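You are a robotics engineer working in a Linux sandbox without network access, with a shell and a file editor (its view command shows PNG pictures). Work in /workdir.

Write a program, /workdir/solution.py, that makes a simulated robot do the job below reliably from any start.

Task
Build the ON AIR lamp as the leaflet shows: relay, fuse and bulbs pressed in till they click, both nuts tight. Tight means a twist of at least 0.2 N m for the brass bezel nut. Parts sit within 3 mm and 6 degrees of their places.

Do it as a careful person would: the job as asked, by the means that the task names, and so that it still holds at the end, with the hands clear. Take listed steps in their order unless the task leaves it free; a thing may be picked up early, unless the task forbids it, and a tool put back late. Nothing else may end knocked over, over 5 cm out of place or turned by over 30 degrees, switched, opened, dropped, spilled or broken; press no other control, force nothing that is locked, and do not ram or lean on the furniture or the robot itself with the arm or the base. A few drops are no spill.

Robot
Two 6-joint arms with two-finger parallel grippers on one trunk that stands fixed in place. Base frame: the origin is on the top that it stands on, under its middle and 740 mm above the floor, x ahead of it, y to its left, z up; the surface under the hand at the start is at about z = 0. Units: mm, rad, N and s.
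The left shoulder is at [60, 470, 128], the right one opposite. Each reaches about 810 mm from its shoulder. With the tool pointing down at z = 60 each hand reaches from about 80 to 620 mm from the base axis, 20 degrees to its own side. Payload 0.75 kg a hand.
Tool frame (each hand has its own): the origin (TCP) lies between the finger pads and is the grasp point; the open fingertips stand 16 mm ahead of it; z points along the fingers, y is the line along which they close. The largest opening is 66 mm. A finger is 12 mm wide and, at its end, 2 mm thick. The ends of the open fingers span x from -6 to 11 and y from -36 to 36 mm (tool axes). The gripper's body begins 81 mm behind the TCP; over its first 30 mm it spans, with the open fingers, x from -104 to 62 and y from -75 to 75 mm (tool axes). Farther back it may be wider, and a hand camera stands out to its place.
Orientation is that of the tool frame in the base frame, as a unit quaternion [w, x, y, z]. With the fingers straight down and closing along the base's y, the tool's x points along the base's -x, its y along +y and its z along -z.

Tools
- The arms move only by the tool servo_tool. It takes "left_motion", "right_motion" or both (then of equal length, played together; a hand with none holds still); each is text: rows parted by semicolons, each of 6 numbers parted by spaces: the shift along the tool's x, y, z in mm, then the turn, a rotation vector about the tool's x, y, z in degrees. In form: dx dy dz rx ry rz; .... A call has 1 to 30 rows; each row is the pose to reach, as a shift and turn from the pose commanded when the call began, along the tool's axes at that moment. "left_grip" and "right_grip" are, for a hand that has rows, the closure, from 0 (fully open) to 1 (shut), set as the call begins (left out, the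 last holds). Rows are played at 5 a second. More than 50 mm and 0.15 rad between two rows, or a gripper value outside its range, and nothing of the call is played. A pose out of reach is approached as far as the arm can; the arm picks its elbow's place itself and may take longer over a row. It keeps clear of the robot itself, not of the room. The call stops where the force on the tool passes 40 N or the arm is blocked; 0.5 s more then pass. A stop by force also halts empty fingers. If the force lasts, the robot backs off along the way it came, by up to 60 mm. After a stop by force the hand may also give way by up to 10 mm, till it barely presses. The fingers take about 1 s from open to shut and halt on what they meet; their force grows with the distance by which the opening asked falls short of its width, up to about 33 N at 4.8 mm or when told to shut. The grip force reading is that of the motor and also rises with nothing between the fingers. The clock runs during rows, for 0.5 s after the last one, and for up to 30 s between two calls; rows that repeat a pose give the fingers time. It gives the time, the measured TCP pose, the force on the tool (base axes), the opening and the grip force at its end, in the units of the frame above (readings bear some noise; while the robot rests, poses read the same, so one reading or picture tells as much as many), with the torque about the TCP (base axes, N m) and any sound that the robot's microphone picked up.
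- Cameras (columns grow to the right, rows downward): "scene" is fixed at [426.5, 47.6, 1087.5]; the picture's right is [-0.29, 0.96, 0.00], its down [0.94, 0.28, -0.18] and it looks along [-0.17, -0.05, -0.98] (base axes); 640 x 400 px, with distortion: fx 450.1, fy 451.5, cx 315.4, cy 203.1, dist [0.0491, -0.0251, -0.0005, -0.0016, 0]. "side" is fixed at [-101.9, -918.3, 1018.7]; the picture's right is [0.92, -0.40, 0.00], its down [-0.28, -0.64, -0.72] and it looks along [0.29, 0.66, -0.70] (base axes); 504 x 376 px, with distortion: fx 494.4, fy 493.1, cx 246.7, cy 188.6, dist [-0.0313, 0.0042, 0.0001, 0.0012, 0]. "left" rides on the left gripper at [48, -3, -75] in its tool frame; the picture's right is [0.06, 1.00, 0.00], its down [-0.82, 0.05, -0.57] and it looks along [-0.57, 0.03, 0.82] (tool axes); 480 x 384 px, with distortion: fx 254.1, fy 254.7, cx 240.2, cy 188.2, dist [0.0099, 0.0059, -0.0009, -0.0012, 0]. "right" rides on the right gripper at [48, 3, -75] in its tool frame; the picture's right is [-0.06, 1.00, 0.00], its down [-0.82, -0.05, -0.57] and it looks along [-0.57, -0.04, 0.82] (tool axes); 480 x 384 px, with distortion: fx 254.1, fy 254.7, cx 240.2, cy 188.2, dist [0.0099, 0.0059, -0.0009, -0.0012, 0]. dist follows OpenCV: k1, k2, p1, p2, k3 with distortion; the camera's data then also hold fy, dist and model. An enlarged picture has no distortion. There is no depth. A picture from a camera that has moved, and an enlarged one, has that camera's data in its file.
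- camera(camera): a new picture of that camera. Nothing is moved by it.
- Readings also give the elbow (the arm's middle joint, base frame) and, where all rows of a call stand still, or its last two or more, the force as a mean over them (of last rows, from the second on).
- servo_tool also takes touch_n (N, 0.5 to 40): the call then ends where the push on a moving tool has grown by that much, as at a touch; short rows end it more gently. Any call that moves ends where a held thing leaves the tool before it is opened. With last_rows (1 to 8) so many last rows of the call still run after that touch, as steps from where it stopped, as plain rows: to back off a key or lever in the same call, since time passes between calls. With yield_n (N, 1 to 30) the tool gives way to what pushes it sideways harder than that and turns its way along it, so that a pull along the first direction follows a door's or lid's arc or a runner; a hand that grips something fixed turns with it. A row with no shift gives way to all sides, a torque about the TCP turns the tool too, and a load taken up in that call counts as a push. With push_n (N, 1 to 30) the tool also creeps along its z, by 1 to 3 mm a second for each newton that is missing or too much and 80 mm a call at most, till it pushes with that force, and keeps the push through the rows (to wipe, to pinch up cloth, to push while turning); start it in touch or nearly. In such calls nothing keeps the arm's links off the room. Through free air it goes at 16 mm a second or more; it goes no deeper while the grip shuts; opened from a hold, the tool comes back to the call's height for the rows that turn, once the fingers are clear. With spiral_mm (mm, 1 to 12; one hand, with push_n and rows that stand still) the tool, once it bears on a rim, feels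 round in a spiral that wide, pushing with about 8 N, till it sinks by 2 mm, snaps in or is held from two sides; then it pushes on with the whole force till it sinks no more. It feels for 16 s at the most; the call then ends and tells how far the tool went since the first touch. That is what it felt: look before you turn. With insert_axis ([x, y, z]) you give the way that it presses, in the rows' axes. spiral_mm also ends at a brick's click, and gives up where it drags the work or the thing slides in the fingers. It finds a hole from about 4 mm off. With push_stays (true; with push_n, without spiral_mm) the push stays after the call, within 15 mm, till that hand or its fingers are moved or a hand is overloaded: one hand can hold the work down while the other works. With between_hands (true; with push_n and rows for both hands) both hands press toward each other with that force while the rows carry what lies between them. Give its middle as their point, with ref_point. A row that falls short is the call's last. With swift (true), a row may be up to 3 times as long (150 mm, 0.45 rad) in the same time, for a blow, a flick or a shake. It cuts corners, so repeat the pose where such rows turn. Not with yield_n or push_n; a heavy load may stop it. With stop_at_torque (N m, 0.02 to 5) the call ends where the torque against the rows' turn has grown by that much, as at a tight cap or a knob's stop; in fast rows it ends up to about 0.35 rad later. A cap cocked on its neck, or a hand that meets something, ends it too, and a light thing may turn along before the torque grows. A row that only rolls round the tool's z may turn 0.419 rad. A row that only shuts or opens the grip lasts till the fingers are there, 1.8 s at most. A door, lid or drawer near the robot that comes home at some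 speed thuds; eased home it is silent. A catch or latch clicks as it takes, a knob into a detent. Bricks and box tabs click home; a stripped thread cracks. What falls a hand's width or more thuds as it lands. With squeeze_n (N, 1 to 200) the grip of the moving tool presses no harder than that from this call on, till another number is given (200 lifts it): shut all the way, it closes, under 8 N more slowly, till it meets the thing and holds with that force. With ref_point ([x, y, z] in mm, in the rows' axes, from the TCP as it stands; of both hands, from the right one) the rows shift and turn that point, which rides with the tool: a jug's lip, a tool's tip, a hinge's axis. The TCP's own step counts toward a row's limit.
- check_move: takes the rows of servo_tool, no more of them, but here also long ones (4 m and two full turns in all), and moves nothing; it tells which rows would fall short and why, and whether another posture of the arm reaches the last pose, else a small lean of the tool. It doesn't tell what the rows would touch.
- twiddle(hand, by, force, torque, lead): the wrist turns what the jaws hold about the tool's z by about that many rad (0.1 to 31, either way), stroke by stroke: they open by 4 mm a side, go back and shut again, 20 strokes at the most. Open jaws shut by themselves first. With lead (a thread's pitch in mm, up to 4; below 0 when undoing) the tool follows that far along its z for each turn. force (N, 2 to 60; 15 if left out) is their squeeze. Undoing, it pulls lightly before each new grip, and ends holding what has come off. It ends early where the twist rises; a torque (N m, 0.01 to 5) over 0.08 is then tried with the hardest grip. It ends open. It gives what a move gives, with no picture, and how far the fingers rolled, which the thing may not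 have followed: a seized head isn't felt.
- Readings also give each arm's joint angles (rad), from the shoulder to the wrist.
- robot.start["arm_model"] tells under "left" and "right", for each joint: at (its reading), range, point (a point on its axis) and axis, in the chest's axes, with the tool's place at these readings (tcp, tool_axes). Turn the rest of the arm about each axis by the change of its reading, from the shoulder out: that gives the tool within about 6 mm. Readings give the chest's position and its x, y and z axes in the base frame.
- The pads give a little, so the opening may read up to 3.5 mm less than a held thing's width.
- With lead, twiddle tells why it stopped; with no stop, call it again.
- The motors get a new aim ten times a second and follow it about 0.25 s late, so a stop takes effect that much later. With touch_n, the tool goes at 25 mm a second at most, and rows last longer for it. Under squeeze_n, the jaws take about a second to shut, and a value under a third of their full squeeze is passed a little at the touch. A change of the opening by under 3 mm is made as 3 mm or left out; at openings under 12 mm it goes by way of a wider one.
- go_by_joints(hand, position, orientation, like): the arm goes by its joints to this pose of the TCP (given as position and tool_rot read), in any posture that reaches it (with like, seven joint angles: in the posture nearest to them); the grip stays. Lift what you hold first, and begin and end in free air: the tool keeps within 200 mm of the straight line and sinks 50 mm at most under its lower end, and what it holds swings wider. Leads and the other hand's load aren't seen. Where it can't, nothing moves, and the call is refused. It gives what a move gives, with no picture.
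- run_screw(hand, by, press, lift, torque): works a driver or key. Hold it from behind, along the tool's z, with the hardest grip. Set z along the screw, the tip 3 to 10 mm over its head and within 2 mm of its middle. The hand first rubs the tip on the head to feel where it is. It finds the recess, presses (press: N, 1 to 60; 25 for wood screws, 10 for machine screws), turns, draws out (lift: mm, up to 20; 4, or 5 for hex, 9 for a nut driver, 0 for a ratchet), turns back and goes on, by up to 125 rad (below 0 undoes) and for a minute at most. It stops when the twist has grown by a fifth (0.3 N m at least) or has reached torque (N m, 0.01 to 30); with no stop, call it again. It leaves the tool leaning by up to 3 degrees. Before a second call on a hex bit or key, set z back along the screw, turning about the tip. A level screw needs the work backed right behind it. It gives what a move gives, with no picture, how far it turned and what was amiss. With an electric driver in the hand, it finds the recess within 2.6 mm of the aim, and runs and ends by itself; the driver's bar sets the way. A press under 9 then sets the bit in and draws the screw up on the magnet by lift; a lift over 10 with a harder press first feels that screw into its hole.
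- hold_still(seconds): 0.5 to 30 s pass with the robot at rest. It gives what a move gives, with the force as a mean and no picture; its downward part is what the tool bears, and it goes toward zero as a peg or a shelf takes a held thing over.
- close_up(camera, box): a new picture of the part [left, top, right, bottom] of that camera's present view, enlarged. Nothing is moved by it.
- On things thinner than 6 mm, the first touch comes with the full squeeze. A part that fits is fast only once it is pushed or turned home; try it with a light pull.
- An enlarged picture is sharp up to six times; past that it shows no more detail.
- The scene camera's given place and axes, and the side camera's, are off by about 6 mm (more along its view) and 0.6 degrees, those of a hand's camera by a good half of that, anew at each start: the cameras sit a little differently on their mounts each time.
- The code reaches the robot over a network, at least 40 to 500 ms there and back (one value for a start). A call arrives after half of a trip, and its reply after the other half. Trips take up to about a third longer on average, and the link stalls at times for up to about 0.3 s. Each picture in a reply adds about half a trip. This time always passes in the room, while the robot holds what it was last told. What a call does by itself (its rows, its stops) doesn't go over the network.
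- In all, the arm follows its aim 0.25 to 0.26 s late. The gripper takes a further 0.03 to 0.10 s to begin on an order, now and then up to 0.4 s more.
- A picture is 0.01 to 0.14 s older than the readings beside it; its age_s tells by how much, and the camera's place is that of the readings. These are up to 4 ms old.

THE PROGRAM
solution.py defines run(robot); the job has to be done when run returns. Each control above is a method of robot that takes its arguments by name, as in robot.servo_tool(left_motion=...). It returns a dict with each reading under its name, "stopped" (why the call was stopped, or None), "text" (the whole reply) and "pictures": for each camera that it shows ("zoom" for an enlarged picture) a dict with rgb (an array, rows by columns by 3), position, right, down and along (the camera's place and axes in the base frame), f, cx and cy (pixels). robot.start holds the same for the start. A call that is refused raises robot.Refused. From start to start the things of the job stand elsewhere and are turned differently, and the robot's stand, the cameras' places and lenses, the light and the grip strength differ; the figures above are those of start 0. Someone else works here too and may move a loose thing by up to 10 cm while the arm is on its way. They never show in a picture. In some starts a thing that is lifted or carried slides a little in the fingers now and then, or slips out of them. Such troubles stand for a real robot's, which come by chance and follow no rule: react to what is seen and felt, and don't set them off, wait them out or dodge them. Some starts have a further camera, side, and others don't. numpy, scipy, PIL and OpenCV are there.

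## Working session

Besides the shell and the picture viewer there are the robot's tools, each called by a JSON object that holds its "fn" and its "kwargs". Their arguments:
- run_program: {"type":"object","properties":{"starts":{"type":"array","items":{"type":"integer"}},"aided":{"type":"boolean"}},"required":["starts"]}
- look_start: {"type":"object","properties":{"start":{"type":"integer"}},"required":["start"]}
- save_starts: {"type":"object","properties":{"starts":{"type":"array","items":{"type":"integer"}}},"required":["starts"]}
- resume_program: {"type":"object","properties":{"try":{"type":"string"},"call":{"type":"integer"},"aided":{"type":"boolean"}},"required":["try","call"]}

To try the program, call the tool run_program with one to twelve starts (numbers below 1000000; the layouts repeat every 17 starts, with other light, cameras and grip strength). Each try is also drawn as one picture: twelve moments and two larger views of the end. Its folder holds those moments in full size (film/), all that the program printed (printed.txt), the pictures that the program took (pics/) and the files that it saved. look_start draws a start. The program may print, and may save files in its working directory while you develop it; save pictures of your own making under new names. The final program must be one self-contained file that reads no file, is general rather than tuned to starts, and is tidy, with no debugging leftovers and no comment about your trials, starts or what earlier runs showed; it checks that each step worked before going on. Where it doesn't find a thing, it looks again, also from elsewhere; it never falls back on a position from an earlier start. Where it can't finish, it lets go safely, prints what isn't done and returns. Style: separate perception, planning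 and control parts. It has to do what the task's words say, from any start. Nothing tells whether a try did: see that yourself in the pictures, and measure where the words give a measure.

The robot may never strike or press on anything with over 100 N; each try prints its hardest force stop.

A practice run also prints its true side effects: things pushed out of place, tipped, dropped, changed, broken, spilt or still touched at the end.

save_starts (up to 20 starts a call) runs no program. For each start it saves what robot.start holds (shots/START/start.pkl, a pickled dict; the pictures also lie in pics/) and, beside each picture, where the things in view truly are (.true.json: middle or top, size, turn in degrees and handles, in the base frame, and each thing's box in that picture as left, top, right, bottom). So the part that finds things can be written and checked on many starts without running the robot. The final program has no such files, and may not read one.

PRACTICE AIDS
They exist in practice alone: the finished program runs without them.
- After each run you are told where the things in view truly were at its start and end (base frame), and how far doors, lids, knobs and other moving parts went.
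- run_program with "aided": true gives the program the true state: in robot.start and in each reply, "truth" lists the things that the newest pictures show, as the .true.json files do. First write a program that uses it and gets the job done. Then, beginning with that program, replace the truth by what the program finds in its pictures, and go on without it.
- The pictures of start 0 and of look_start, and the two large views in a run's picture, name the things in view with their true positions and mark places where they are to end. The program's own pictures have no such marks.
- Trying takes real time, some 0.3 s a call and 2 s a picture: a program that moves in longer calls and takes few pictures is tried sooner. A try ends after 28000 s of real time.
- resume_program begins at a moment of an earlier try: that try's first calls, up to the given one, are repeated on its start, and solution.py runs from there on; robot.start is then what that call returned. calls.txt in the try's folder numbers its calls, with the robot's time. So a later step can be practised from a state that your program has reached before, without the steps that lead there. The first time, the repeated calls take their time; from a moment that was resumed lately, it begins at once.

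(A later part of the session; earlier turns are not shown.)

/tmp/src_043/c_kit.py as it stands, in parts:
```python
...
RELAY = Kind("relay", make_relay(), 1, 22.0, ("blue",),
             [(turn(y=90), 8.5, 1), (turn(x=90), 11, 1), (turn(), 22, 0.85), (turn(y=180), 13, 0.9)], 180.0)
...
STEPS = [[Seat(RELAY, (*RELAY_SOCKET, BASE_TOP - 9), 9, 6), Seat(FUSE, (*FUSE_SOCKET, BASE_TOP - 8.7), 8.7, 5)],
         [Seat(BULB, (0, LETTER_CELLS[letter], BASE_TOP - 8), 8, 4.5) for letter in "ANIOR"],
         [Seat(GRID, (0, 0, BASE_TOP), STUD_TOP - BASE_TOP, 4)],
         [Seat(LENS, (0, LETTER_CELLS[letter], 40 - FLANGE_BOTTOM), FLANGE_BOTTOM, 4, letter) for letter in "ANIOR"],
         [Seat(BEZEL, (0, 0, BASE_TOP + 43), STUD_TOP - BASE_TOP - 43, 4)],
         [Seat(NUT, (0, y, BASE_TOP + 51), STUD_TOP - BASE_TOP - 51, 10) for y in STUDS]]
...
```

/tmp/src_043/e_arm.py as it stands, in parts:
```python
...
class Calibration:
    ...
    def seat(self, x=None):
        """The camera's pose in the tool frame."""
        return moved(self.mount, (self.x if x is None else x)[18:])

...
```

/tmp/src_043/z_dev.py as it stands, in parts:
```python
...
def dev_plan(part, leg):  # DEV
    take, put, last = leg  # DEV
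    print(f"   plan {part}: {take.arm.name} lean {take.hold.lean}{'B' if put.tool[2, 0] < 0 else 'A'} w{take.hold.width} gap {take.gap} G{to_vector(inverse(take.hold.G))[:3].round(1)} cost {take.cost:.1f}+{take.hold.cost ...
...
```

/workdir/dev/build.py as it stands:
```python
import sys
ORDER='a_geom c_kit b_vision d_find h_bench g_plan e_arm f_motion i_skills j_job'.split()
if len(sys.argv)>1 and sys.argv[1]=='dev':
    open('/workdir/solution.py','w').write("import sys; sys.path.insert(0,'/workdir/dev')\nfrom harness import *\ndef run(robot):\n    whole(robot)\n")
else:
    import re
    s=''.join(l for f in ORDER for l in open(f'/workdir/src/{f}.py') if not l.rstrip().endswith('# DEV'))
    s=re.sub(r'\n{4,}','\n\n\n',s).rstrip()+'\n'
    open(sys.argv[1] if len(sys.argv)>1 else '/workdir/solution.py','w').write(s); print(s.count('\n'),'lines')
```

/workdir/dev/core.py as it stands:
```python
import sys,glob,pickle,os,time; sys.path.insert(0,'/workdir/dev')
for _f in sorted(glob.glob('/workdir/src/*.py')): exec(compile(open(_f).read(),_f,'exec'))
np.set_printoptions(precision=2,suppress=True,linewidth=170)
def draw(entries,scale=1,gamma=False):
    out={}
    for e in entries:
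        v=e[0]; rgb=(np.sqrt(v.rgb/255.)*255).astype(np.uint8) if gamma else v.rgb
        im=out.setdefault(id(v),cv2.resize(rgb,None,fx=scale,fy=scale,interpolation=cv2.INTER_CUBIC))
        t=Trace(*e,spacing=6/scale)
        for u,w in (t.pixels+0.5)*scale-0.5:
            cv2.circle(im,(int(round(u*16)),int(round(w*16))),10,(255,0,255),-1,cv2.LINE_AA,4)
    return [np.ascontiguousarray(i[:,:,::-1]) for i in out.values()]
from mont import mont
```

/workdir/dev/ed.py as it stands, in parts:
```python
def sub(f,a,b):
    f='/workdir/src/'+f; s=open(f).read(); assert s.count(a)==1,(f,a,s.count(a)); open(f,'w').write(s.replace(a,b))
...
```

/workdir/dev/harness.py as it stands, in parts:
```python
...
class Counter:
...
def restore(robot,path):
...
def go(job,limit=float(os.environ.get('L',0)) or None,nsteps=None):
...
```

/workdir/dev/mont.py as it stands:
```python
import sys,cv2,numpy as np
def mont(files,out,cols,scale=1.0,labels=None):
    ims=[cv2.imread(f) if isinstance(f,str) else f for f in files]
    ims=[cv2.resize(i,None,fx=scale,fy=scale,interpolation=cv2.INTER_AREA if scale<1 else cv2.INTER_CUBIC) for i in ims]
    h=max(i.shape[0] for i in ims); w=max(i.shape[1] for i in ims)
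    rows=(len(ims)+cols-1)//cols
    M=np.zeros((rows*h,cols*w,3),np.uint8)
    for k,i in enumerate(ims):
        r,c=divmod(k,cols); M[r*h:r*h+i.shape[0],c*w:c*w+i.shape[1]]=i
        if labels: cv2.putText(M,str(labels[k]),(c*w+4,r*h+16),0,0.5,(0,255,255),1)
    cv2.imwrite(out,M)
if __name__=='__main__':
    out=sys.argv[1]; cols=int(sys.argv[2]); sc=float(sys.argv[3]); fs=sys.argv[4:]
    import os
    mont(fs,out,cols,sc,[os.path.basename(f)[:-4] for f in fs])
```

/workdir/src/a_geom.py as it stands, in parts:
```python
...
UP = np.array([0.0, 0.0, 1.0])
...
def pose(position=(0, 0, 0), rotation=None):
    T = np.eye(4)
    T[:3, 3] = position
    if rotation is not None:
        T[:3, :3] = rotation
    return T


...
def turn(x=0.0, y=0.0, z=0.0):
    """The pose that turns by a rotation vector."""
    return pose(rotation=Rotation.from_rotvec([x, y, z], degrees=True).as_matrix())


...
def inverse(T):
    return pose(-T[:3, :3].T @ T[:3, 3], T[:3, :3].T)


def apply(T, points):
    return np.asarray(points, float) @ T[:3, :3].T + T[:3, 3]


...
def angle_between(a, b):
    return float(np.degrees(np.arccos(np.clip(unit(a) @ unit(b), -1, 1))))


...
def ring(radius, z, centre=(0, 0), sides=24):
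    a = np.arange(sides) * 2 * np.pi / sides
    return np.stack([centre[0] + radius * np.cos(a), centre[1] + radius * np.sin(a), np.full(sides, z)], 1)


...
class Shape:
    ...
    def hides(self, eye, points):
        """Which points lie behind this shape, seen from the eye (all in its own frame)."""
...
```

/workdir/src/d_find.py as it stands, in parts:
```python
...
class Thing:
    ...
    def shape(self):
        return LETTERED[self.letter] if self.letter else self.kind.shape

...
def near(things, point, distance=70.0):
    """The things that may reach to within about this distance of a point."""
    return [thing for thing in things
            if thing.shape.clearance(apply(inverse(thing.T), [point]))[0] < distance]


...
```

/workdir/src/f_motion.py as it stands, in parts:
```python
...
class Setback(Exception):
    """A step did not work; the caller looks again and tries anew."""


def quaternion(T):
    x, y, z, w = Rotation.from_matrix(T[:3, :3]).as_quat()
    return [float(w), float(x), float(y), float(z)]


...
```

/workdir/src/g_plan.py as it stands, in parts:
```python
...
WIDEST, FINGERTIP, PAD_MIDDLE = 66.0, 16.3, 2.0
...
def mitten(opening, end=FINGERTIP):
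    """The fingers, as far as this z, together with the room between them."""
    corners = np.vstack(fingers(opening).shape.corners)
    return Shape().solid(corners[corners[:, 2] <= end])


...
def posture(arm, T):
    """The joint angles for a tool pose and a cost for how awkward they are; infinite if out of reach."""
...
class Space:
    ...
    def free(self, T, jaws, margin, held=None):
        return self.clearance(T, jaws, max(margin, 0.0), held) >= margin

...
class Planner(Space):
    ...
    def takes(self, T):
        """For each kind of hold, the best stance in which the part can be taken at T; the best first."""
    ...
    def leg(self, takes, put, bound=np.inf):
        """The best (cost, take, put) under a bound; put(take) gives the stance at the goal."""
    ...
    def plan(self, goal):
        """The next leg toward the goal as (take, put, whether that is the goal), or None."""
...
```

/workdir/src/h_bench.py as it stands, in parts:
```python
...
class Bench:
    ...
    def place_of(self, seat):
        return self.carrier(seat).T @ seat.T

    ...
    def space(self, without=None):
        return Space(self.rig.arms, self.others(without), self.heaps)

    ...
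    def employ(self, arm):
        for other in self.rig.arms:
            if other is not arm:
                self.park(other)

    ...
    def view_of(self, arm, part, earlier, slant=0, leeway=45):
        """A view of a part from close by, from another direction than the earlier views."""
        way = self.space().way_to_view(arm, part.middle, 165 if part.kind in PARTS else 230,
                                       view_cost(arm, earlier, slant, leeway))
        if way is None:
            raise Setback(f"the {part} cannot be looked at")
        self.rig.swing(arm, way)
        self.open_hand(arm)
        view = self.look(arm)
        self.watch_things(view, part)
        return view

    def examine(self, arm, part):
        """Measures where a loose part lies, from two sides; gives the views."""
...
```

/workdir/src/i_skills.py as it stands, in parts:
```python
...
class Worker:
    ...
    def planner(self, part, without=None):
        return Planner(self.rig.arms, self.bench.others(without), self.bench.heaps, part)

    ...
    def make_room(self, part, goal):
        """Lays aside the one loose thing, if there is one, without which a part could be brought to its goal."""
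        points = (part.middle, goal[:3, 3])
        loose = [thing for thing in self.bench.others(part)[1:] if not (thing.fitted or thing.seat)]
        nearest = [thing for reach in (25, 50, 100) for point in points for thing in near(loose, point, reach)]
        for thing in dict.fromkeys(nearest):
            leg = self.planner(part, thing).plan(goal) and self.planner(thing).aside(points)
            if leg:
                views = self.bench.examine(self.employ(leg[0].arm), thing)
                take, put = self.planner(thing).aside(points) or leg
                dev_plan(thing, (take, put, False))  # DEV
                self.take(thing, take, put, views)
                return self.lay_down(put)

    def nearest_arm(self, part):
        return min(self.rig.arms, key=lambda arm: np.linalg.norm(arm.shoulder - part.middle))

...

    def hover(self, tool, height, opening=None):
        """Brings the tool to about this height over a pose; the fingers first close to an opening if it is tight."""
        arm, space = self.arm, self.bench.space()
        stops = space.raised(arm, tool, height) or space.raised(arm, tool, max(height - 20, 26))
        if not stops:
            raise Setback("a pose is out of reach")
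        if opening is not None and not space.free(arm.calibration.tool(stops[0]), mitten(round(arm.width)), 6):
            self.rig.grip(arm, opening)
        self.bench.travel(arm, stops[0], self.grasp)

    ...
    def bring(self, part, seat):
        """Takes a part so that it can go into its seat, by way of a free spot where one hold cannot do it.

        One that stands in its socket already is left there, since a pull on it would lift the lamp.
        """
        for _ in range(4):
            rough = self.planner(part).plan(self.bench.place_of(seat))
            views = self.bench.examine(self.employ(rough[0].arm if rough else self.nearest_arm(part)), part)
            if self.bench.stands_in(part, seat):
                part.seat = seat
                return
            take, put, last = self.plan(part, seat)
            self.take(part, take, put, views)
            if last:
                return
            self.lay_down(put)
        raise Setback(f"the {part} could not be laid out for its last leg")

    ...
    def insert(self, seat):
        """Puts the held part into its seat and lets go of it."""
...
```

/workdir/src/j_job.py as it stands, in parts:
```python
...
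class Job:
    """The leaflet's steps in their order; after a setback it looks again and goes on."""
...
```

```bash
cd /workdir; cat src/c_kit.py; sed -n 1,149p src/e_arm.py
```

```text
# ======================================================================================
# The kit. The world frame lies on the table under the middle of the lamp's base: x points
# away from the reader of the letters, y along the lamp toward the O, z up.
# ======================================================================================

MAT_TOP, BASE_TOP, STUD_TOP, HOLDER_TOP = 10.0, 26.0, 92.0, 24.0
MAT_CENTRE, MAT_HALF, MAT_COLOUR = (85.0, 0.0), (160.0, 400.0), (0.8, 1.0, 0.85)
STUDS = (158.0, -158.0)
CELLS = (120.0, 72.0, 24.0, -24.0, -72.0, -120.0)
LETTER_CELLS = {"O": 120.0, "N": 72.0, "A": -24.0, "I": -72.0, "R": -120.0}
RELAY_SOCKET, FUSE_SOCKET = (12.0, 24.0), (-14.0, 24.0)
HOLDERS = [(185.0, side * y) for side in (1, -1) for y in (260.0, 310.0, 360.0)]
RELAY_HOLDER = (120.0, 235.0)
RAILS = ((203.0, 96.0), (203.0, -96.0))
LEAFLET = Shape().solid([(x, y, z) for y in (-218, 218) for x, z in ((257, 0), (407, 262), (430, 0))])
FLOOR = Shape().block((-400, 500), (-900, 900), (-50, 0)).block(
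    *[(c - h, c + h) for c, h in zip(MAT_CENTRE, MAT_HALF)], (-10, MAT_TOP))


def make_board():
    """The mat with its holders and rails."""
    board = Shape().mark(rectangle(*MAT_HALF, MAT_TOP, MAT_CENTRE))
    for centre in HOLDERS:
        board.box(17, 17, MAT_TOP, HOLDER_TOP, centre).mark(ring(5.6, HOLDER_TOP, centre))
    board.box(17, 17, MAT_TOP, HOLDER_TOP, RELAY_HOLDER)
    for centre in RAILS:
        board.solid(np.vstack([rectangle(35, 4, z, centre) for z in (MAT_TOP, MAT_TOP + 8)]))
    return board


def make_base():
    base = Shape().box(40, 175, MAT_TOP, BASE_TOP)
    for y in LETTER_CELLS.values():
        base.mark(ring(8.1, BASE_TOP + 0.1, (0, y))).mark(ring(4.95, BASE_TOP + 0.1, (0, y)))
    base.mark(ring(4.5, BASE_TOP, FUSE_SOCKET)).mark(rectangle(5.2, 7.2, BASE_TOP, RELAY_SOCKET))
    for y in STUDS:
        base.lathe([(2.8, BASE_TOP), (2.9, STUD_TOP - 1), (2.0, STUD_TOP)], (0, y), sides=12)
    return base


def make_grid():
    grid = Shape().box(29, 146, 0, 40)
    for y in CELLS:
        grid.mark(rectangle(25, 22, 40, (0, y)))
    for y in STUDS:
        grid.box(14, 12, 0, 43, (0, y)).mark(ring(3.65, 43, (0, y)))
    return grid


def make_bezel():
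    bezel = Shape().box(29, 172, 0, 8)
    for y in LETTER_CELLS.values():
        bezel.mark(rectangle(22.4, 20.4, 8, (0, y)))
    for y in STUDS:
        bezel.mark(ring(3.7, 8, (0, y)))
    return bezel


# The letters as strokes through (up, right) points on the lens's face.
STROKES = {
    "O": [[(13, -3.9), (13, 3.9), (7.8, 9.1), (-7.8, 9.1), (-13, 3.9), (-13, -3.9), (-7.8, -9.1), (7.8, -9.1),
           (13, -3.9)]],
    "N": [[(-13, -9.1), (13, -9.1), (-13, 9.1), (13, 9.1)]],
    "A": [[(-12.6, -10.2), (13, 0), (-12.6, 10.2)], [(-4.7, -6), (-4.7, 6)]],
    "I": [[(13, 0), (-13, 0)]],
    "R": [[(-13, -7.7), (13, -7.7), (13, 3.9), (9.1, 8.6), (3.4, 8.6), (-0.4, 3.9), (-0.4, -7.7)],
          [(-0.4, 1.5), (-13, 9.1)]]}
FACE_SCALE, FACE_HALF = 10, 17
FLANGE_BOTTOM, FLANGE_TOP, LENS_TOP, LETTER_TOP = 6.5, 9.4, 20.5, 22.0


def letter_mask(letter):
    """The letter as a picture; rows run along the lens's x, columns along its y."""
    mask = np.zeros((2 * FACE_HALF * FACE_SCALE + 1,) * 2, np.uint8)
    for stroke in STROKES[letter]:
        points = np.array(stroke, float) * (1, -1)
            along = unit(b - a)
            across = 2.35 * along[::-1] * (1, -1)
            a, b = a - 2.1 * along, b + 2.1 * along
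            corners = (np.array([a + across, b + across, b - across, a - across]) + FACE_HALF) * FACE_SCALE
            cv2.fillConvexPoly(mask, np.round(corners[:, ::-1]).astype(np.int32), 1)
    return mask


def make_lens(letter=None):
    lens = Shape().box(24.3, 20.7, 0, FLANGE_BOTTOM).box(27.4, 23.4, FLANGE_BOTTOM, FLANGE_TOP)
    lens.box(20.8, 18.6, FLANGE_TOP, LENS_TOP)
    if letter:
        for contour in cv2.findContours(letter_mask(letter), cv2.RETR_LIST, cv2.CHAIN_APPROX_NONE)[0]:
            outline = cv2.approxPolyDP(contour, 5, True)[:, 0, ::-1] / FACE_SCALE - FACE_HALF
            lens.mark(np.c_[outline, np.full(len(outline), LETTER_TOP)])
    return lens


def make_bulb():
    bulb = Shape().lathe([(4.6, 0), (4.6, 8)]).lathe([(7, 8), (7, 16)])
    return bulb.lathe([(7, 16), (9.05, 21.1), (9.05, 31), (7.3, 35.5), (3.6, 38.1), (0.5, 38.7)])


def make_fuse():
    return Shape().lathe([(3.5, 0), (4.25, 0.8), (4.25, 8.7)]).lathe([(7.05, 8.7), (7.05, 27.7), (6, 28.8)])


def make_relay():
    return Shape().rounded(4.7, 6.9, 0, 10, 0.8).rounded(8.5, 11, 9, 35, 1.2)


def make_nut():
    return Shape().lathe([(6.3, 0), (6.3, 4)]).lathe([(12.6, 4), (12.6, 13)]).mark(ring(3.25, 13))


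class Kind:
    """A kind of part. Its frame lies at the end that goes in first, with z up when it is fitted."""

    def __init__(self, name, shape, count, middle, colours=(), rests=(), period=360.0):
        """middle is the height of its body's middle; rests are (turn, that middle's height, odds) as it may lie."""
        self.name, self.shape, self.count, self.middle = name, shape, count, middle
        self.colours, self.rests, self.period = colours, rests, period
        self.height = max(corners[:, 2].max() for corners in shape.corners)


BOARD = Kind("board", make_board(), 1, 20.0)
BASE = Kind("base", make_base(), 1, 20.0, period=180.0)
GRID = Kind("grid", make_grid(), 1, 20.0, (), [(turn(), 20, 1)], 180.0)
BEZEL = Kind("bezel", make_bezel(), 1, 4.0, (), [(turn(), 4, 1)])
BULB = Kind("bulb", make_bulb(), 5, 26.5, ("white",), [(turn(y=90), 9, 1), (turn(), 28, 0.85)], 0.0)
FUSE = Kind("fuse", make_fuse(), 1, 19.0, ("orange",),
            [(turn(y=90), 7, 1), (turn(), 19, 0.85), (turn(y=180), 10, 0.85)], 0.0)
RELAY = Kind("relay", make_relay(), 1, 22.0, ("blue",),
             [(turn(y=90), 8.5, 1), (turn(x=90), 11, 1), (turn(), 22, 0.85), (turn(y=180), 13, 0.9)], 180.0)
NUT = Kind("nut", make_nut(), 2, 8.5, ("brass", "white"),
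           [(turn(), 8.5, 1), (turn(y=180), 4.5, 0.95), (turn(y=90), 12.6, 0.9), (turn(y=40), 8, 0.85)], 0.0)
LENS = Kind("lens", make_lens(), 5, 15.0, ("red",), [(turn(), 15, 1)], 180.0)
LETTERED = {letter: make_lens(letter) for letter in STROKES}
LETTER_MASKS = {letter: letter_mask(letter) for letter in STROKES}
PINS, PARTS, FRAMES = (RELAY, FUSE, BULB), (LENS, RELAY, FUSE, NUT, BULB), (BASE, GRID, BEZEL)


class Seat:
    """Where a part belongs: a pose on the base or, for a lens, on the grid.

    The part begins to enter at the height entry over that pose, and it stays there by itself from the height safe.
    """

    def __init__(self, kind, place, entry, safe, letter=None):
        self.kind, self.T, self.entry, self.safe, self.letter = kind, shift(*place), entry, safe, letter
        self.carrier = GRID if kind is LENS else BASE

    def __str__(self):
        return f"{self.kind.name} {self.letter}" if self.letter else self.kind.name


# The leaflet's steps. Within one the order is free; inner places come first, as they are harder to reach.
STEPS = [[Seat(RELAY, (*RELAY_SOCKET, BASE_TOP - 9), 9, 6), Seat(FUSE, (*FUSE_SOCKET, BASE_TOP - 8.7), 8.7, 5)],
         [Seat(BULB, (0, LETTER_CELLS[letter], BASE_TOP - 8), 8, 4.5) for letter in "ANIOR"],
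         [Seat(GRID, (0, 0, BASE_TOP), STUD_TOP - BASE_TOP, 4)],
         [Seat(LENS, (0, LETTER_CELLS[letter], 40 - FLANGE_BOTTOM), FLANGE_BOTTOM, 4, letter) for letter in "ANIOR"],
         [Seat(BEZEL, (0, 0, BASE_TOP + 43), STUD_TOP - BASE_TOP - 43, 4)],
         [Seat(NUT, (0, y, BASE_TOP + 51), STUD_TOP - BASE_TOP - 51, 10) for y in STUDS]]
THREAD = 6.0  # A nut slides down its stud to this height over its seat.


def ground(point, things=()):
    """The height of the table, the mat or the highest of these frames under a point."""
    z = MAT_TOP if (np.abs(np.asarray(point[:2]) - MAT_CENTRE) < MAT_HALF).all() else 0.0
    for thing in things:
        corner = thing.shape.corners[0].max(0)
        if thing.kind in FRAMES and (np.abs(apply(inverse(thing.T), point)[:2]) < corner[:2]).all():
            z = max(z, thing.T[2, 3] + corner[2])
    return z


# ======================================================================================
# Control, part 1: kinematics and calibration of one arm.
# ======================================================================================

JOINTS = [0, 1, 3, 4, 5, 6]


def about_y(a):
    c, s = np.cos(a), np.sin(a)
    return np.array([[c, 0, s], [0, 1, 0], [-s, 0, c]])


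def about_z(a):
    c, s = np.cos(a), np.sin(a)
    return np.array([[c, -s, 0], [s, c, 0], [0, 0, 1]])


class Chain:
    """The nominal arm in the robot's base frame; joint angles are in radians."""

    def __init__(self, model, chest):
        points, at = np.array(model["point"])[JOINTS], np.array(model["at"])[JOINTS]
        self.shoulder = points[1] + chest
        self.sense = np.sign(model["axis"][0][2])
        self.limits = np.array(model["range"])[JOINTS]
        upper = points[2] - points[1]
        self.lengths = [np.linalg.norm(v) for v in (upper, points[4] - points[2], model["tcp"] - points[4])]
        self.crank = np.arctan2(upper @ about_z(self.sense * at[0])[:, 0], upper[2]) - at[1]

    def links(self, q):
        """The tool's pose, a point on each joint's axis, and the axes."""
        plane = about_z(self.sense * q[0])
        forearm = plane @ about_y(q[1] + q[2])
        rolled = forearm @ about_z(self.sense * q[3])
        tool = rolled @ about_y(q[4]) @ about_z(self.sense * q[5])
        elbow = self.shoulder + self.lengths[0] * (plane @ about_y(q[1] + self.crank))[:, 2]
        wrist = elbow + self.lengths[1] * forearm[:, 2]
        axes = [self.sense * UP, plane[:, 1], plane[:, 1], self.sense * forearm[:, 2], rolled[:, 1],
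                self.sense * tool[:, 2]]
        points = [self.shoulder, self.shoulder, elbow, wrist, wrist, wrist]
        return pose(wrist + self.lengths[2] * tool[:, 2], tool), np.array(points), np.array(axes)

    def forward(self, q):
        return self.links(q)[0]

    def jacobian(self, q):
        tool, points, axes = self.links(q)
        return np.vstack([np.cross(axes, tool[:3, 3] - points).T, axes.T])

    def solve(self, T):
        """Joint angles, with the elbow up and the wrist bent down, or None if T is too far."""
        reach = T[:3, 3] - self.lengths[2] * T[:3, 2] - self.shoulder
        a, b, c = self.lengths[0], self.lengths[1], np.linalg.norm(reach)
        if not abs(a - b) + 1 < c < a + b - 0.1:
            return None
        swing, slope = np.arctan2(reach[1], reach[0]), np.arccos(reach[2] / c)
        upper = slope - np.arccos((a * a + c * c - b * b) / (2 * a * c))
        fore = slope + np.arccos((b * b + c * c - a * a) / (2 * b * c))
        rest = (about_z(swing) @ about_y(fore)).T @ T[:3, :3]
        return np.array([self.sense * swing, upper - self.crank, fore - upper + self.crank,
                         self.sense * np.arctan2(rest[1, 2], rest[0, 2]), np.arccos(np.clip(rest[2, 2], -1, 1)),
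                         self.sense * np.arctan2(rest[2, 1], -rest[2, 0])])

    def weight_torques(self, q):
        """Rough torque (N m) of the arm's own weight on each joint."""
        tool, points, axes = self.links(q)
        middles = ((points[1] + points[2]) / 2, (points[2] + points[3]) / 2, (points[3] + tool[:3, 3]) / 2)
        torques = np.zeros(6)
        for middle, kilograms, last in zip(middles, (0.8, 1.0, 0.7), (2, 3, 5)):
            lever = middle - points[:last]
            torques[:last] += kilograms * 9.81e-3 * (lever[:, 0] * axes[:last, 1] - lever[:, 1] * axes[:last, 0])
        return torques


class Calibration:
    """Where the hand and its camera truly are in the world, given the joint readings.

    Unknowns: the place of the arm's foot (6), the joints' zero offsets (6), their give under the
    arm's weight (6) and the seat of the camera on the hand (6).
    """

    SPREAD = np.r_[15, 15, 8, 0.5, 0.5, 1.0, 1.0, 0.7, 1.0, 2.5, 2.0, 4.0,
                   0.01, 0.1, 0.2, 0.3, 0.3, 0.01, 4, 4, 4, 0.4, 0.4, 0.4]

    def __init__(self, chain, base, mount):
        self.chain, self.base, self.mount = chain, base, mount
        self.forget()

    def forget(self):
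        self.x, self.covariance = np.zeros(24), np.diag(self.SPREAD ** 2)
        self.sightings, self.slopes, self.proven = [], [], False

    def foot(self, x):
        return self.base @ shift(300, 0, 0) @ from_vector(x[:6]) @ shift(-300, 0, 0)

    def slack(self, q, x):
        return np.radians(x[6:12] + x[12:18] * self.chain.weight_torques(q))

    def seat(self, x=None):
        """The camera's pose in the tool frame."""
        return moved(self.mount, (self.x if x is None else x)[18:])

    def tool(self, q, x=None):
        x = self.x if x is None else x
        return self.foot(x) @ self.chain.forward(q + self.slack(q, x))

    def camera(self, q, x=None):
        return self.tool(q, x) @ self.seat(x)

    def joints(self, T):
        """The readings at which the tool truly has this world pose, or None."""
        q = self.chain.solve(inverse(self.foot(self.x)) @ T)
        return None if q is None else q - self.slack(q - np.radians(self.x[6:12]), self.x)

    def camera_slope(self, q, x):
        T = self.camera(q, x)
        return np.stack([difference(self.camera(q, x + d), T) for d in np.eye(24) * 0.01], 1) / 0.01

    def doubt(self, q):
        """Spread of the camera's place (mm) and of its turn (degrees) at these readings."""
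        J = self.camera_slope(q, self.x)
        variance = np.diag(J @ self.covariance @ J.T)
        return np.sqrt(variance[:3].max()), np.sqrt(variance[3:].max())

    def add(self, q, T, covariance):
        """Takes in one camera pose that was measured in the world."""
        floor = np.diag(np.r_[np.full(3, 0.15), np.full(3, 0.04)] ** 2)
        self.sightings.append((q, T, np.linalg.inv(covariance + floor)))
        self.update()

    def agreeing(self):
        """How many of the sightings the calibration explains."""
        errors = [difference(T, self.camera(q)) for q, T, _ in self.sightings]
        return sum(np.linalg.norm(error[:3]) < 5 and np.linalg.norm(error[3:]) < 1.2 for error in errors)

    def update(self):
        kept = self.slopes if len(self.slopes) > 4 else []
        self.slopes = kept + [self.camera_slope(q, self.x) for q, _, _ in self.sightings[len(kept):]]
        for tolerance in (1e4, 100.0, 15.0, 15.0):
            matrix = np.diag(self.SPREAD ** -2.0)
            vector = -matrix @ self.x
            for J, (q, T, information) in zip(self.slopes, self.sightings):
                error = difference(T, self.camera(q))
                weighted = J.T @ information / (1 + error @ information @ error / tolerance)
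                matrix, vector = matrix + weighted @ J, vector + weighted @ error
            self.covariance = np.linalg.inv(matrix)
            self.x = self.x + self.covariance @ vector
```

```bash
cd /workdir; cat dev/plan1.py; echo ------; cat dev/job1.py | head -60; ls runs/040_start54 | head -30
```

```text
from core import *
KINDS={k.name:k for k in (BOARD,GRID,BEZEL,BULB,FUSE,RELAY,NUT,LENS)}
S=pickle.load(open('/workdir/shots/1/start.pkl','rb'))
def layout(s):
    y0,L=pickle.load(open('/workdir/dev/layouts.pkl','rb'))[s]
    arms=[Arm(n,S) for n in ('left','right')]
    for a in arms: a.calibration.base=shift(-260,-y0,0)
    things=[Thing(KINDS[k],T,l) for k,T,l in L]
    for t in things[1:]:
        c=apply(t.T,t.shape.cloud); z=min(p[2]-ground(p) for p in c[np.argsort(c[:,2])[:40]])
        if t.kind in (GRID,BEZEL): t.T[2,3]=10 if t.kind is GRID else 18
        elif angle_between(t.T[:3,2],UP)>30 or t.kind is not BULB:
            for dz in np.arange(-10,14,0.5):
                if GROUND.clearance(t.shape,shift(z=dz)@t.T,2)>-0.6: t.T=shift(z=dz)@t.T; break
    return arms,things
def order(things):
    of=lambda k:[t for t in things if t.kind is k]
    b=sorted(of(BULB),key=lambda t:-t.middle[1]); n=sorted(of(NUT),key=lambda t:-t.middle[1])
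    return [(of(RELAY)[0],None),(of(FUSE)[0],None),(b[2],-24),(b[1],72),(b[0],120),(b[3],-72),(b[4],-120),(of(GRID)[0],None)]+[(t,None) for t in of(LENS)]+[(of(BEZEL)[0],None),(n[0],158),(n[1],-158)]
if __name__=='__main__':
  for s in map(int,sys.argv[1:]):
    arms,things=layout(s); line=[]; t0=time.time()
    for part,y in order(things):
        goal=seat_of(part,y); txt=part.letter or part.kind.name[:2]
        for k in range(3):
            P=Planner(arms,things,part); r=P.plan(goal)
            if r is None: txt+=':NONE'; break
            take,put,last=r; G=take.hold.G
            txt+=f":{take.arm.name[0]}{take.hold.lean}{'' if not take.hold.lean else 'B' if put.tool[2,0]<0 else 'A'}"+(f"g{take.gap}" if take.gap<4 else '')+(f"({P.cost:.0f})" if P.cost>3.5 else '')
            part.T=put.T
            if last: break
        part.T=goal; line.append(txt)
    print(s,' '.join(line),'%.0fs'%(time.time()-t0),flush=True)
------
from harness import *
STEPS=[(RELAY,None),(FUSE,None),(BULB,-24),(BULB,72),(BULB,-72),(BULB,120),(BULB,-120),(GRID,None)]+[(LENS,l) for l in 'AINRO']+[(BEZEL,None),(NUT,158),(NUT,-158)]
def choose(bench,k):
    kind,y=STEPS[k]; L=bench.loose(kind)
    if kind is LENS: return [t for t in L if t.letter==y][0]
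    if y is None: return L[0]
    rest=sorted(v for kk,v in STEPS[k:] if kk is kind)
    return sorted(L,key=lambda t:t.middle[1])[rest.index(y)]
def steps(bench,a,b):
    w=Worker(bench)
    for k in range(a,b):
        part=choose(bench,k); goal=seat_of(part,STEPS[k][1]); print('STEP',k,part,STEPS[k][1])
        args=w.bring(part,goal)
        if part.kind is NUT:
            checkpoint(bench,f'nut{k}',held=pack(args[2]),hold=args[3],arm=args[0].name,k=k); return
        if part.kind in (RELAY,FUSE,BULB): print('   clicked',w.press_in(*args))
        else: w.set_in(*args)
        part.fitted=True
        checkpoint(bench,f'done{k}')
calls.txt
ck0069.pkl
ck0107.pkl
ck0145.pkl
ck0195.pkl
ck0201.pkl
ck0244.pkl
ck0304.pkl
ck0341.pkl
ck0384.pkl
ck0425.pkl
ck0459.pkl
ck0507.pkl
ck0550.pkl
ck0589.pkl
ck0650.pkl
ck0690.pkl
ck0808.pkl
film
film.png
fit018.pkl
fit018a.jpg
fit019.pkl
fit019a.jpg
fit020.pkl
fit020a.jpg
fit064.pkl
fit064a.jpg
fit080.pkl
fit080a.jpg
```

```bash
cd /workdir; cat > solution.py <<'E'
import sys; sys.path.insert(0,'/workdir/dev')
from harness import *
def run(robot):
    go(Job(Counter(robot)),nsteps=1)
E
```

```text
(no output)
```

{"fn": "run_program", "kwargs": {"starts": [102], "aided": true}}

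```text
start 102: the program ran to its end; ended at 565 s after 291 calls; force stops 0; side effects: none; picture: runs/044_start102/film.png
truly, at the start (base frame, mm): white reflector grid middle [370.0, -65.0, 32.0], turned -90.0 degrees; red letter lens middle [263.0, -352.0, 21.0], turned -14.0 degrees; red letter lens middle [165.0, -181.0, 16.0], turned -85.0 degrees; red letter lens middle [257.0, 288.0, 21.0], turned 73.0 degrees; red letter lens middle [370.0, 227.0, 21.0], turned 77.0 degrees; red letter lens middle [153.0, 124.0, 11.0], turned -88.0 degrees; black lamp bezel middle [463.0, -65.0, 22.0], turned -90.0 degrees; blue tally relay middle [415.0, 353.0, 13.0], turned -59.0 degrees; orange fuse carrier middle [365.0, -278.0, 17.0], turned 142.0 degrees; push-in bulb middle [341.0, 374.0, 9.0], turned -150.0 degrees; push-in bulb middle [348.0, 319.0, 19.0], turned -147.0 degrees; push-in bulb middle [496.0, 319.0, 19.0], turned -119.0 degrees; push-in bulb middle [455.0, -298.0, 18.0], turned 68.0 degrees; push-in bulb middle [475.0, -396.0, 19.0], turned 175.0 degrees; brass bezel nut middle [371.0, -442.0, 17.0], turned -18.0 degrees; brass bezel nut middle [492.0, -332.0, 17.0], turned 176.0 degrees
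truly, at the end (base frame, mm): white reflector grid middle [370.0, -65.0, 32.0], turned -90.0 degrees; red letter lens middle [263.0, -352.0, 21.0], turned -14.0 degrees; red letter lens middle [165.0, -181.0, 16.0], turned -86.0 degrees; red letter lens middle [257.0, 288.0, 21.0], turned 73.0 degrees; red letter lens middle [370.0, 227.0, 21.0], turned 77.0 degrees; red letter lens middle [153.0, 124.0, 11.0], turned -88.0 degrees; black lamp bezel middle [463.0, -65.0, 22.0], turned -90.0 degrees; blue tally relay middle [284.0, 207.0, 19.0], turned -60.0 degrees; orange fuse carrier middle [239.0, -46.0, 32.0], turned -163.0 degrees; push-in bulb middle [341.0, 374.0, 9.0], turned -150.0 degrees; push-in bulb middle [349.0, 318.0, 19.0], turned -147.0 degrees; push-in bulb middle [496.0, 319.0, 19.0], turned -119.0 degrees; push-in bulb middle [455.0, -298.0, 18.0], turned 68.0 degrees; push-in bulb middle [475.0, -396.0, 19.0], turned 175.0 degrees; brass bezel nut middle [371.0, -442.0, 17.0], turned -18.0 degrees; brass bezel nut middle [492.0, -332.0, 17.0], turned 176.0 degrees
```

```bash
cd /workdir; python dev/build.py; cat dev/show.sh; bash dev/show.sh runs/044_start102 | cut -c1-220 | head -120
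```

```text
2641 lines
#!/bin/bash
# compact print of the newest run
d=${1:-$(ls -d /workdir/runs/* | tail -1)}; sed -e 's/\[ \+/[/g; s/  \+/ /g; s/the commanded pose is now the measured one//' $d/printed.txt
 resume True [-0.42 0.65 0.07]
 resume True [-0.37 -0.63 -0.08]
 frame base 0.99 [-0.14 0.49 3.05 0.36 0.63 -0.04]
 frame grid 0.99 [0.2 0.06 0.77 0.15 -0.23 0.01]
 frame bezel 0.99 [0.23 -0.35 -2.29 -0.61 0.05 -0.05]
 survey: gr[110,,,0] be[203,,,0] O[,,,3,-286] A[,-3,353] I[110,292] R[-107,,189] N[,-96,-115] re[151,416] fu[,108,-210] nu[,111,-377] nu[,232,-267] bu[243,380] bu[,216,-323] bu[,93,377] bu[,187,-234] bu[,88,444]
 cal 29.6/2.96(0.88,570) cal 8.6/0.37(0.87,561) cal 4.8/0.44(0.95,747) cal 0.7/0.13(0.96,219) cal 1.1/0.12(0.94,293) cal 0.9/0.16(0.99,167) cal 0.7/0.15(0.94,338) agreeing 7
 cal 20.7/2.70(0.95,539) cal 6.6/0.60(0.87,617) cal 3.6/0.09(0.94,704) cal 4.3/0.04(0.93,611) cal 1.1/0.16(0.98,169) cal 0.9/0.67(0.92,320) cal 1.2/0.11(0.99,148) cal 0.7/0.18(0.96,301) agreeing 8
ck 68 SEAT relay [12. 24.] t=167
 cal 0.2/0.15(0.97,250) #1 examine relay score 0.77 moved [-0.1 -0.3 0.1] [-1. -4.6 0.1] cal 0.5/0.06(0.96,125)
 plan relay: left lean 180A w34.8 gap 7 G[2. 17.4 13.5] cost 0.2+2.5+0.0 stopover [39. 281. 18.]
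 #2 hover relay score 0.86 moved [0.2 0.2 -0.3] [-0.2 0.2 -0. ] cal 0.3/0.17(0.95,189)
 grasp off [0.23 -0.45 0.19] closed 33.8 34.8
 #3 in hand relay score 0.93 moved [0.2 0. -0. ] [-0.1 -0.5 0.1] cal 0.1/0.07(0.90,90)
 #4 in hand relay score 0.95 moved [0.1 0. 0. ] [-0. -1.3 0.1] cal 0.1/0.05(1.00,14)
Setback: the relay cannot be looked at.
ck 98 frame base 1.0 [-0.07 0.58 3.52 0.42 0.63 -0.06]
 frame grid 1.0 [0.08 -0.12 -0.49 -0.08 -0.11 -0.01]
 frame bezel 0.99 [0.5 -0.24 -1.98 -0.35 -2.38 -0.01]
 survey: gr[110,,,0] be[204,,-1] O[,,,3,-286] A[,-3,353] I[110,292] R[-107,,189] N[,-96,-115] re[,21,269] fu[,108,-210] nu[,111,-377] nu[,232,-267] bu[243,380] bu[,216,-323] bu[,93,377] bu[,187,-234] bu[,88,444]
SEAT relay [12. 24.] t=243
Setback: the relay cannot be looked at.
ck 110 frame base 1.0 [-0.07 0.58 3.54 0.43 0.63 -0.06]
 frame grid 1.0 [0.04 -0.03 -0.12 -0.03 -0.05 0. ]
 frame bezel 0.99 [-0.2 0.04 0.39 0.06 1. 0. ]
 survey: gr[110,,,0] be[203,,,0] O[,,,3,-286] A[,-3,353] I[110,292] R[-107,,189] N[,-96,-115] re[,21,269] fu[,108,-210] nu[,111,-377] nu[,232,-267] bu[243,380] bu[,216,-323] bu[,93,377] bu[,187,-234] bu[,88,444]
SEAT fuse [-14. 24.] t=253
 #5 examine fuse score 0.78 moved [0.1 0.2 0.7] [0.5 -0.4 0.3] cal 0.5/0.11(0.92,260)
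 plan fuse: right lean 65B w14.1 gap 4 G[17.4 0. 22.2] cost 0.9+1.4+1.4 
 #6 hover fuse score 0.66 moved [0.1 -0.1 0.1] [-0. 0. 0.3] cal 0.3/0.28(0.92,141)
 grasp off [0.23 -0.49 0.32] closed 12.2 14.1
 #7 in hand fuse score 0.68 moved [1.8 0. 0.3] [-0. 5.4 -0. ] cal 0.3/0.17(0.96,178)
 #8 in hand fuse score 0.68 moved [-0. 0. -0.] [0. -0.1 -0. ] cal 0.9/0.07(0.96,381)
 seat [0.06 0.02] 0.97 502
 lined up 0.31 2 sunk 0.47 [-0.01 -0.52] [-0.6 -5.4 7.9]
 push 7 [-0.14 -0.15 8.16] [-0.9 0.6 9.7]
 push 12 [-0.38 0.18 8.1 ] [-0.6 -1.2 16. ]
 [336 servo_tool] the right tool went since the first touch: [-3.3, -3.3, -6.0] 
 resume True [0.18 0.01 0.26]
 #9 in hand fuse score 0.38 moved [-0. 0.1 -0. ] [-0. -0. 0.1] 
 inserted [-4.79 -3.36 1.9 ] 2.72 [1.2 2.2 -1.8] False
 #10 in hand fuse score 0.38 moved [-0. 0.1 -0. ] [-0. -0. 0.] 
Setback: the fuse has moved in the fingers.
ck 162 frame base 1.0 [-5.58 -3.02 3.84 0.48 0.63 1.87]
 LAMP MOVED [-5.58 -3.02 0. 0. 0. 1.87]
 frame grid 1.0 [0. -0.03 0.01 -0.01 0.01 0.01]
 frame bezel 0.99 [-0.09 -0.02 0.23 0.05 0.56 -0. ]
 survey: gr[110,,,0] be[203,,-1] O[,,,3,-286] A[,-3,353] I[110,292] R[-107,,189] N[,-96,-115] re[,21,269] nu[,111,-377] nu[,232,-267] bu[243,380] bu[,216,-323] bu[,93,377] bu[,187,-234] bu[,88,444] fu[,110,-208]
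SEAT fuse [-14. 24.] t=367
 #11 examine fuse score 0.80 moved [0.1 0.4 0.2] [-0.1 0.1 -0.1] cal 0.2/0.16(0.92,267)
 plan fuse: right lean 65B w14.1 gap 2.5 G[20.1 0. 23.5] cost 1.7+1.4+1.1 
 #12 hover fuse score 0.68 moved [0. -0. 0.] [0. -0. -0.] cal 0.4/0.24(0.92,156)
 grasp off [1.04 -1.17 -1. ] closed 12.2 14.1
 #13 in hand fuse score 0.58 moved [0.7 -0. 0.2] [0.1 -4.8 -0.2] cal 0.3/0.20(0.93,198)
 #14 in hand fuse score 0.65 moved [-0. -0.1 -0. ] [0. 0.1 -0. ] cal 0.6/0.10(0.96,373)
 seat [0.05 -0.26] 0.96 498
 lined up 0.21 0 sunk 1.11 [0.6 -0.03] [-1. -5.1 6.1]
 push 7 [0.6 0.05 6.23] [0.5 1.9 8.3]
 push 12 [0.35 -0.06 5.18] [0.8 3.3 13.6]
 push 18 [0.25 -0.16 3.85] [0.4 -0.5 19.1]
 [437 servo_tool] heard: snap 
 push 24 [-1.43 -1. -2.62] [2.7 3.5 21.8]
 inserted [-1.43 -1. -2.62] 1.55 [2.7 3.5 21.8] True
 seat [0.06 -0.2 ] 0.96 284
 #15 inspect fuse score 0.50 moved [0. -0.1 -0.1] [-0. -0. 0.] cal 0.7/0.22(0.96,243)
 seat [-0.2 -0.09] 0.99 475
 #16 inspect fuse score 0.52 moved [-0. -0.1 0.1] [-0. -0.1 0. ] cal 0.9/0.16(0.98,400)
 height 0.11 
ck 213 SEAT relay [12. 24.] t=456
 #17 examine relay score 0.96 moved [0.3 0. -0.7] [-156.2 -89.3 -0.4] cal 0.6/0.11(0.92,133)
 plan relay: left lean 90A w21.6 gap 7 G[-20. 0. 9.] cost 0.0+0.6+0.0 stopover [39. 281. 18.]
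 #18 hover relay score 0.93 moved [-0.1 -0.1 -0.1] [0. -0.2 0.1] cal 0.3/0.04(0.93,167)
 grasp off [0.3 0.23 -0.61] closed 20.9 21.6
 #19 in hand relay score 0.92 moved [0.2 -0.1 0. ] [-0. -0.2 0. ] cal 0.1/0.05(0.96,67)
 #20 in hand relay score 0.91 moved [0. -0.1 0. ] [0. -0.1 -0. ] cal 0.5/0.05(1.00,64)
Setback: the relay cannot be looked at.
ck 243 frame base 0.98 [-0.05 -0.04 3.62 0.46 0.65 0. ]
 frame grid 1.0 [0.03 0.12 -0.02 0.01 0. 0.03]
 frame bezel 0.99 [-0.09 0.02 0.32 0.08 0.45 0.01]
 survey: gr[110,,,0] be[203,,,0] O[,,,3,-286] A[,-3,353] I[110,292] R[-107,,189] N[,-96,-115] re[,20,270] nu[,111,-377] nu[,232,-267] bu[243,380] bu[,216,-323] bu[,93,377] bu[,187,-234] bu[,88,444]
SEAT relay [12. 24.] t=527
Setback: the relay cannot be looked at.
ck 255 frame base 0.98 [-0.05 -0.03 3.64 0.45 0.65 0. ]
 frame grid 1.0 [0.01 0.01 0.01 0.01 -0.01 -0. ]
 frame bezel 0.99 [0.44 -0.16 -1.44 -0.3 -2.14 -0.01]
 survey: gr[110,,,0] be[204,,-1] O[,,,3,-286] A[,-3,353] I[110,292] R[-107,,189] N[,-96,-115] re[,20,270] nu[,111,-377] nu[,232,-267] bu[243,380] bu[,216,-323] bu[,93,377] bu[,187,-234] bu[,88,444]
SEAT relay [12. 24.] t=536
Setback: the relay cannot be looked at.
ck 267 frame base 0.98 [-0.05 -0.04 3.62 0.45 0.66 0. ]
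 frame grid 1.0 [0. -0. -0.01 -0.01 -0. 0. ]
 frame bezel 0.99 [-0.23 0.08 0.76 0.17 1.16 0.01]
 survey: gr[110,,,0] be[203,,-1] O[,,,3,-286] A[,-3,353] I[110,292] R[-107,,189] N[,-96,-115] re[,20,270] nu[,111,-377] nu[,232,-267] bu[243,380] bu[,216,-323] bu[,93,377] bu[,187,-234] bu[,88,444]
SEAT relay [12. 24.] t=546
Setback: the relay cannot be looked at.
ck 279 frame base 0.98 [-0.04 -0.03 3.65 0.46 0.65 0. ]
 frame grid 1.0 [0. 0. 0.02 0. 0. 0. ]
 frame bezel 0.99 [-0.13 0.05 0.47 0.09 0.78 0. ]
 survey: gr[110,,,0] be[203,,-1] O[,,,3,-286] A[,-3,353] I[110,292] R[-107,,189] N[,-96,-115] re[,20,270] nu[,111,-377] nu[,232,-267] bu[243,380] bu[,216,-323] bu[,93,377] bu[,187,-234] bu[,88,444]
SEAT relay [12. 24.] t=555
Setback: the relay cannot be looked at.
ck 291 Not done: relay.
real 613 cpu 93
 
```

```bash
cd /workdir; cat > dev/off.py <<'E'
from harness import *
class Fake:
    start=None; Refused=Exception
def load(path): return restore(Fake(),path)
E
cat > /tmp/t1.py <<'E'
import sys; sys.path.insert(0,'/workdir/dev')
from off import *
import core
job=load('044_start102/ck0110.pkl'); b=job.bench; w=job.worker
part=[t for t in b.things if t.kind is RELAY][0]; seat=STEPS[0][0]
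print(part.T.round(2))
P=w.planner(part); r=P.plan(b.place_of(seat)); dev_plan(part,r); print(P.cost)
for t in P.takes(part.T)[:12]: print(t.arm.name,t.hold.lean,t.hold.width,round(t.cost,2),round(t.hold.cost,2))
for arm in job.rig.arms:
    print(arm.name,arm.shoulder,np.linalg.norm(arm.shoulder-part.middle))
    sp=b.space(); seatT=arm.calibration.seat(); n=0
    for yaw, lean, farther in itertools.product(range(0, 360, 20), (-35, -15, 0, 15), (0, 50)):
        camera = turn(z=yaw) @ turn(y=180 + lean) @ pose(rotation=seatT[:3, :3])
        camera[:3, 3] = part.middle - (165 + farther) * camera[:3, 2]
        q, cost = posture(arm, camera @ inverse(seatT))
        if q is not None:
            n+=1
            if arm.name=='right':
                rim = ring(8, 0, sides=4) + part.middle
                screens = [(thing.shape, inverse(thing.T)) for thing in sp.things if not near([thing], part.middle, 1)]
                print(yaw,lean,farther,round(cost,2),round(angle_between(camera[:3,2],-UP)),[int(shape.hides(apply(T, camera[:3, 3]), apply(T, rim)).sum()) for shape, T in screens],sp.free(camera @ inverse(seatT), mitten(WIDEST), 12))
    print(n)
E
python /tmp/t1.py
```

```text
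[[ -0.    -0.5   -0.87  39.83]
 [  0.     0.87  -0.5  280.06]
 [  1.    -0.    -0.    19.41]
 [  0.     0.     0.     1.  ]]
   plan relay: right lean 35A w21.6 gap 7 G[-10.6   0.   31.5] cost 1.8+0.7+1.3 
3.7305094365790126
left 90 21.6 0.01 0.59
left 90 21.6 0.01 0.59
left 90 21.6 0.02 0.59
left 90 21.6 0.02 0.59
left 115 21.6 0.04 0.63
left 115 21.6 0.04 0.63
left 115 21.6 0.1 0.63
left 115 21.6 0.1 0.63
left 65 21.6 0.15 0.63
left 65 21.6 0.29 0.66
left 65 21.6 0.43 0.63
left 55 21.6 0.48 0.61
left [-168.65  539.07  128.  ] 347.2373693343763
134
right [-181.85 -400.84  128.  ] 708.257660138083
40 -35 0 0.53 70 [0, 0, 0, 0, 0, 0, 0, 0, 0, 0, 0, 0, 0, 0, 0, 0, 0] False
40 -35 50 0.19 70 [0, 0, 0, 0, 0, 0, 0, 0, 0, 0, 0, 0, 0, 0, 0, 0, 0] False
60 -35 0 0.12 70 [0, 0, 0, 0, 0, 0, 0, 0, 0, 0, 0, 0, 0, 0, 0, 0, 0] False
60 -35 50 0.04 70 [0, 0, 0, 0, 0, 0, 0, 0, 0, 0, 0, 0, 0, 0, 0, 0, 0] False
60 -15 50 0.77 50 [0, 0, 0, 0, 0, 0, 0, 0, 0, 0, 0, 0, 0, 0, 0, 0, 0] False
80 -35 0 0.08 70 [0, 2, 0, 0, 0, 0, 0, 0, 0, 0, 0, 0, 0, 0, 0, 0, 0] False
80 -35 50 0.08 70 [0, 2, 0, 0, 0, 0, 0, 0, 0, 0, 0, 0, 0, 0, 0, 0, 0] False
80 -15 50 0.66 50 [0, 0, 0, 0, 0, 0, 0, 0, 0, 0, 0, 0, 0, 0, 0, 0, 0] False
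100 -35 0 0.29 70 [0, 0, 0, 0, 0, 0, 0, 0, 0, 0, 0, 0, 0, 0, 0, 0, 0] False
100 -35 50 0.06 70 [0, 0, 0, 0, 0, 0, 0, 0, 0, 0, 0, 0, 0, 0, 0, 0, 0] False
120 -35 50 0.66 70 [0, 0, 0, 0, 0, 0, 0, 0, 0, 0, 0, 0, 0, 0, 0, 0, 0] False
11
```

```bash
cd /workdir; cat > /tmp/e1.py <<'E'
import sys; sys.path.insert(0,'/workdir/dev')
from ed import *
sub('f_motion.py','''    """A step did not work; the caller looks again and tries anew."""

''','''    """A step did not work; the caller looks again and tries anew."""


class OutOfView(Setback):
    """An arm has no way to a view of a part."""

''')
sub('h_bench.py','raise Setback(f"the {part} cannot be looked at")','raise OutOfView(f"the {part} cannot be looked at")')
sub('i_skills.py','views = self.bench.examine(self.employ(leg[0].arm), thing)','views = self.examine(thing, leg)')
sub('i_skills.py','''            rough = self.planner(part).plan(self.bench.place_of(seat))
            views = self.bench.examine(self.employ(rough[0].arm if rough else self.nearest_arm(part)), part)
''','''            views = self.examine(part, self.planner(part).plan(self.bench.place_of(seat)))
''')
sub('i_skills.py','''    def hover(self, tool, height''','''    def examine(self, part, leg):
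        """Measures a loose part with the arm that is likely to take it or, if that one has no view, with the other."""
        arm = leg[0].arm if leg else self.nearest_arm(part)
        with contextlib.suppress(OutOfView):
            return self.bench.examine(self.employ(arm), part)
        return self.bench.examine(self.employ(next(other for other in self.rig.arms if other is not arm)), part)

    def hover(self, tool, height''')
E
python /tmp/e1.py; cat > solution.py <<'E'
import sys; sys.path.insert(0,'/workdir/dev')
from harness import *
def run(robot):
    go(restore(robot,'044_start102/ck0098.pkl'),nsteps=1)
E
```

```text
(no output)
```

{"fn": "resume_program", "kwargs": {"try": "044_start102", "call": 98, "aided": true}}

```text
start 102: the program ran to its end; ended at 427 s after 96 calls; force stops 0; side effects: none; picture: runs/045_start102/film.png
truly, at the start (base frame, mm): white reflector grid middle [370.0, -65.0, 32.0], turned -90.0 degrees; red letter lens middle [263.0, -352.0, 21.0], turned -14.0 degrees; red letter lens middle [165.0, -181.0, 16.0], turned -85.0 degrees; red letter lens middle [257.0, 288.0, 21.0], turned 73.0 degrees; red letter lens middle [370.0, 227.0, 21.0], turned 77.0 degrees; red letter lens middle [153.0, 124.0, 11.0], turned -88.0 degrees; black lamp bezel middle [463.0, -65.0, 22.0], turned -90.0 degrees; blue tally relay middle [415.0, 353.0, 13.0], turned -59.0 degrees; orange fuse carrier middle [365.0, -278.0, 17.0], turned 142.0 degrees; push-in bulb middle [341.0, 374.0, 9.0], turned -150.0 degrees; push-in bulb middle [348.0, 319.0, 19.0], turned -147.0 degrees; push-in bulb middle [496.0, 319.0, 19.0], turned -119.0 degrees; push-in bulb middle [455.0, -298.0, 18.0], turned 68.0 degrees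; push-in bulb middle [475.0, -396.0, 19.0], turned 175.0 degrees; brass bezel nut middle [371.0, -442.0, 17.0], turned -18.0 degrees; brass bezel nut middle [492.0, -332.0, 17.0], turned 176.0 degrees
truly, at the end (base frame, mm): white reflector grid middle [370.0, -65.0, 32.0], turned -90.0 degrees; red letter lens middle [263.0, -352.0, 21.0], turned -14.0 degrees; red letter lens middle [165.0, -181.0, 16.0], turned -86.0 degrees; red letter lens middle [257.0, 288.0, 21.0], turned 73.0 degrees; red letter lens middle [370.0, 227.0, 21.0], turned 77.0 degrees; red letter lens middle [153.0, 124.0, 11.0], turned -88.0 degrees; black lamp bezel middle [463.0, -65.0, 22.0], turned -90.0 degrees; blue tally relay middle [272.0, -41.0, 35.0], turned -91.0 degrees; orange fuse carrier middle [246.0, -41.0, 32.0], turned -165.0 degrees; push-in bulb middle [341.0, 374.0, 9.0], turned -150.0 degrees; push-in bulb middle [348.0, 319.0, 19.0], turned -147.0 degrees; push-in bulb middle [496.0, 319.0, 19.0], turned -119.0 degrees; push-in bulb middle [455.0, -298.0, 18.0], turned 68.0 degrees; push-in bulb middle [475.0, -396.0, 19.0], turned 175.0 degrees; brass bezel nut middle [371.0, -442.0, 17.0], turned -18.0 degrees; brass bezel nut middle [492.0, -332.0, 17.0], turned 176.0 degrees
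```

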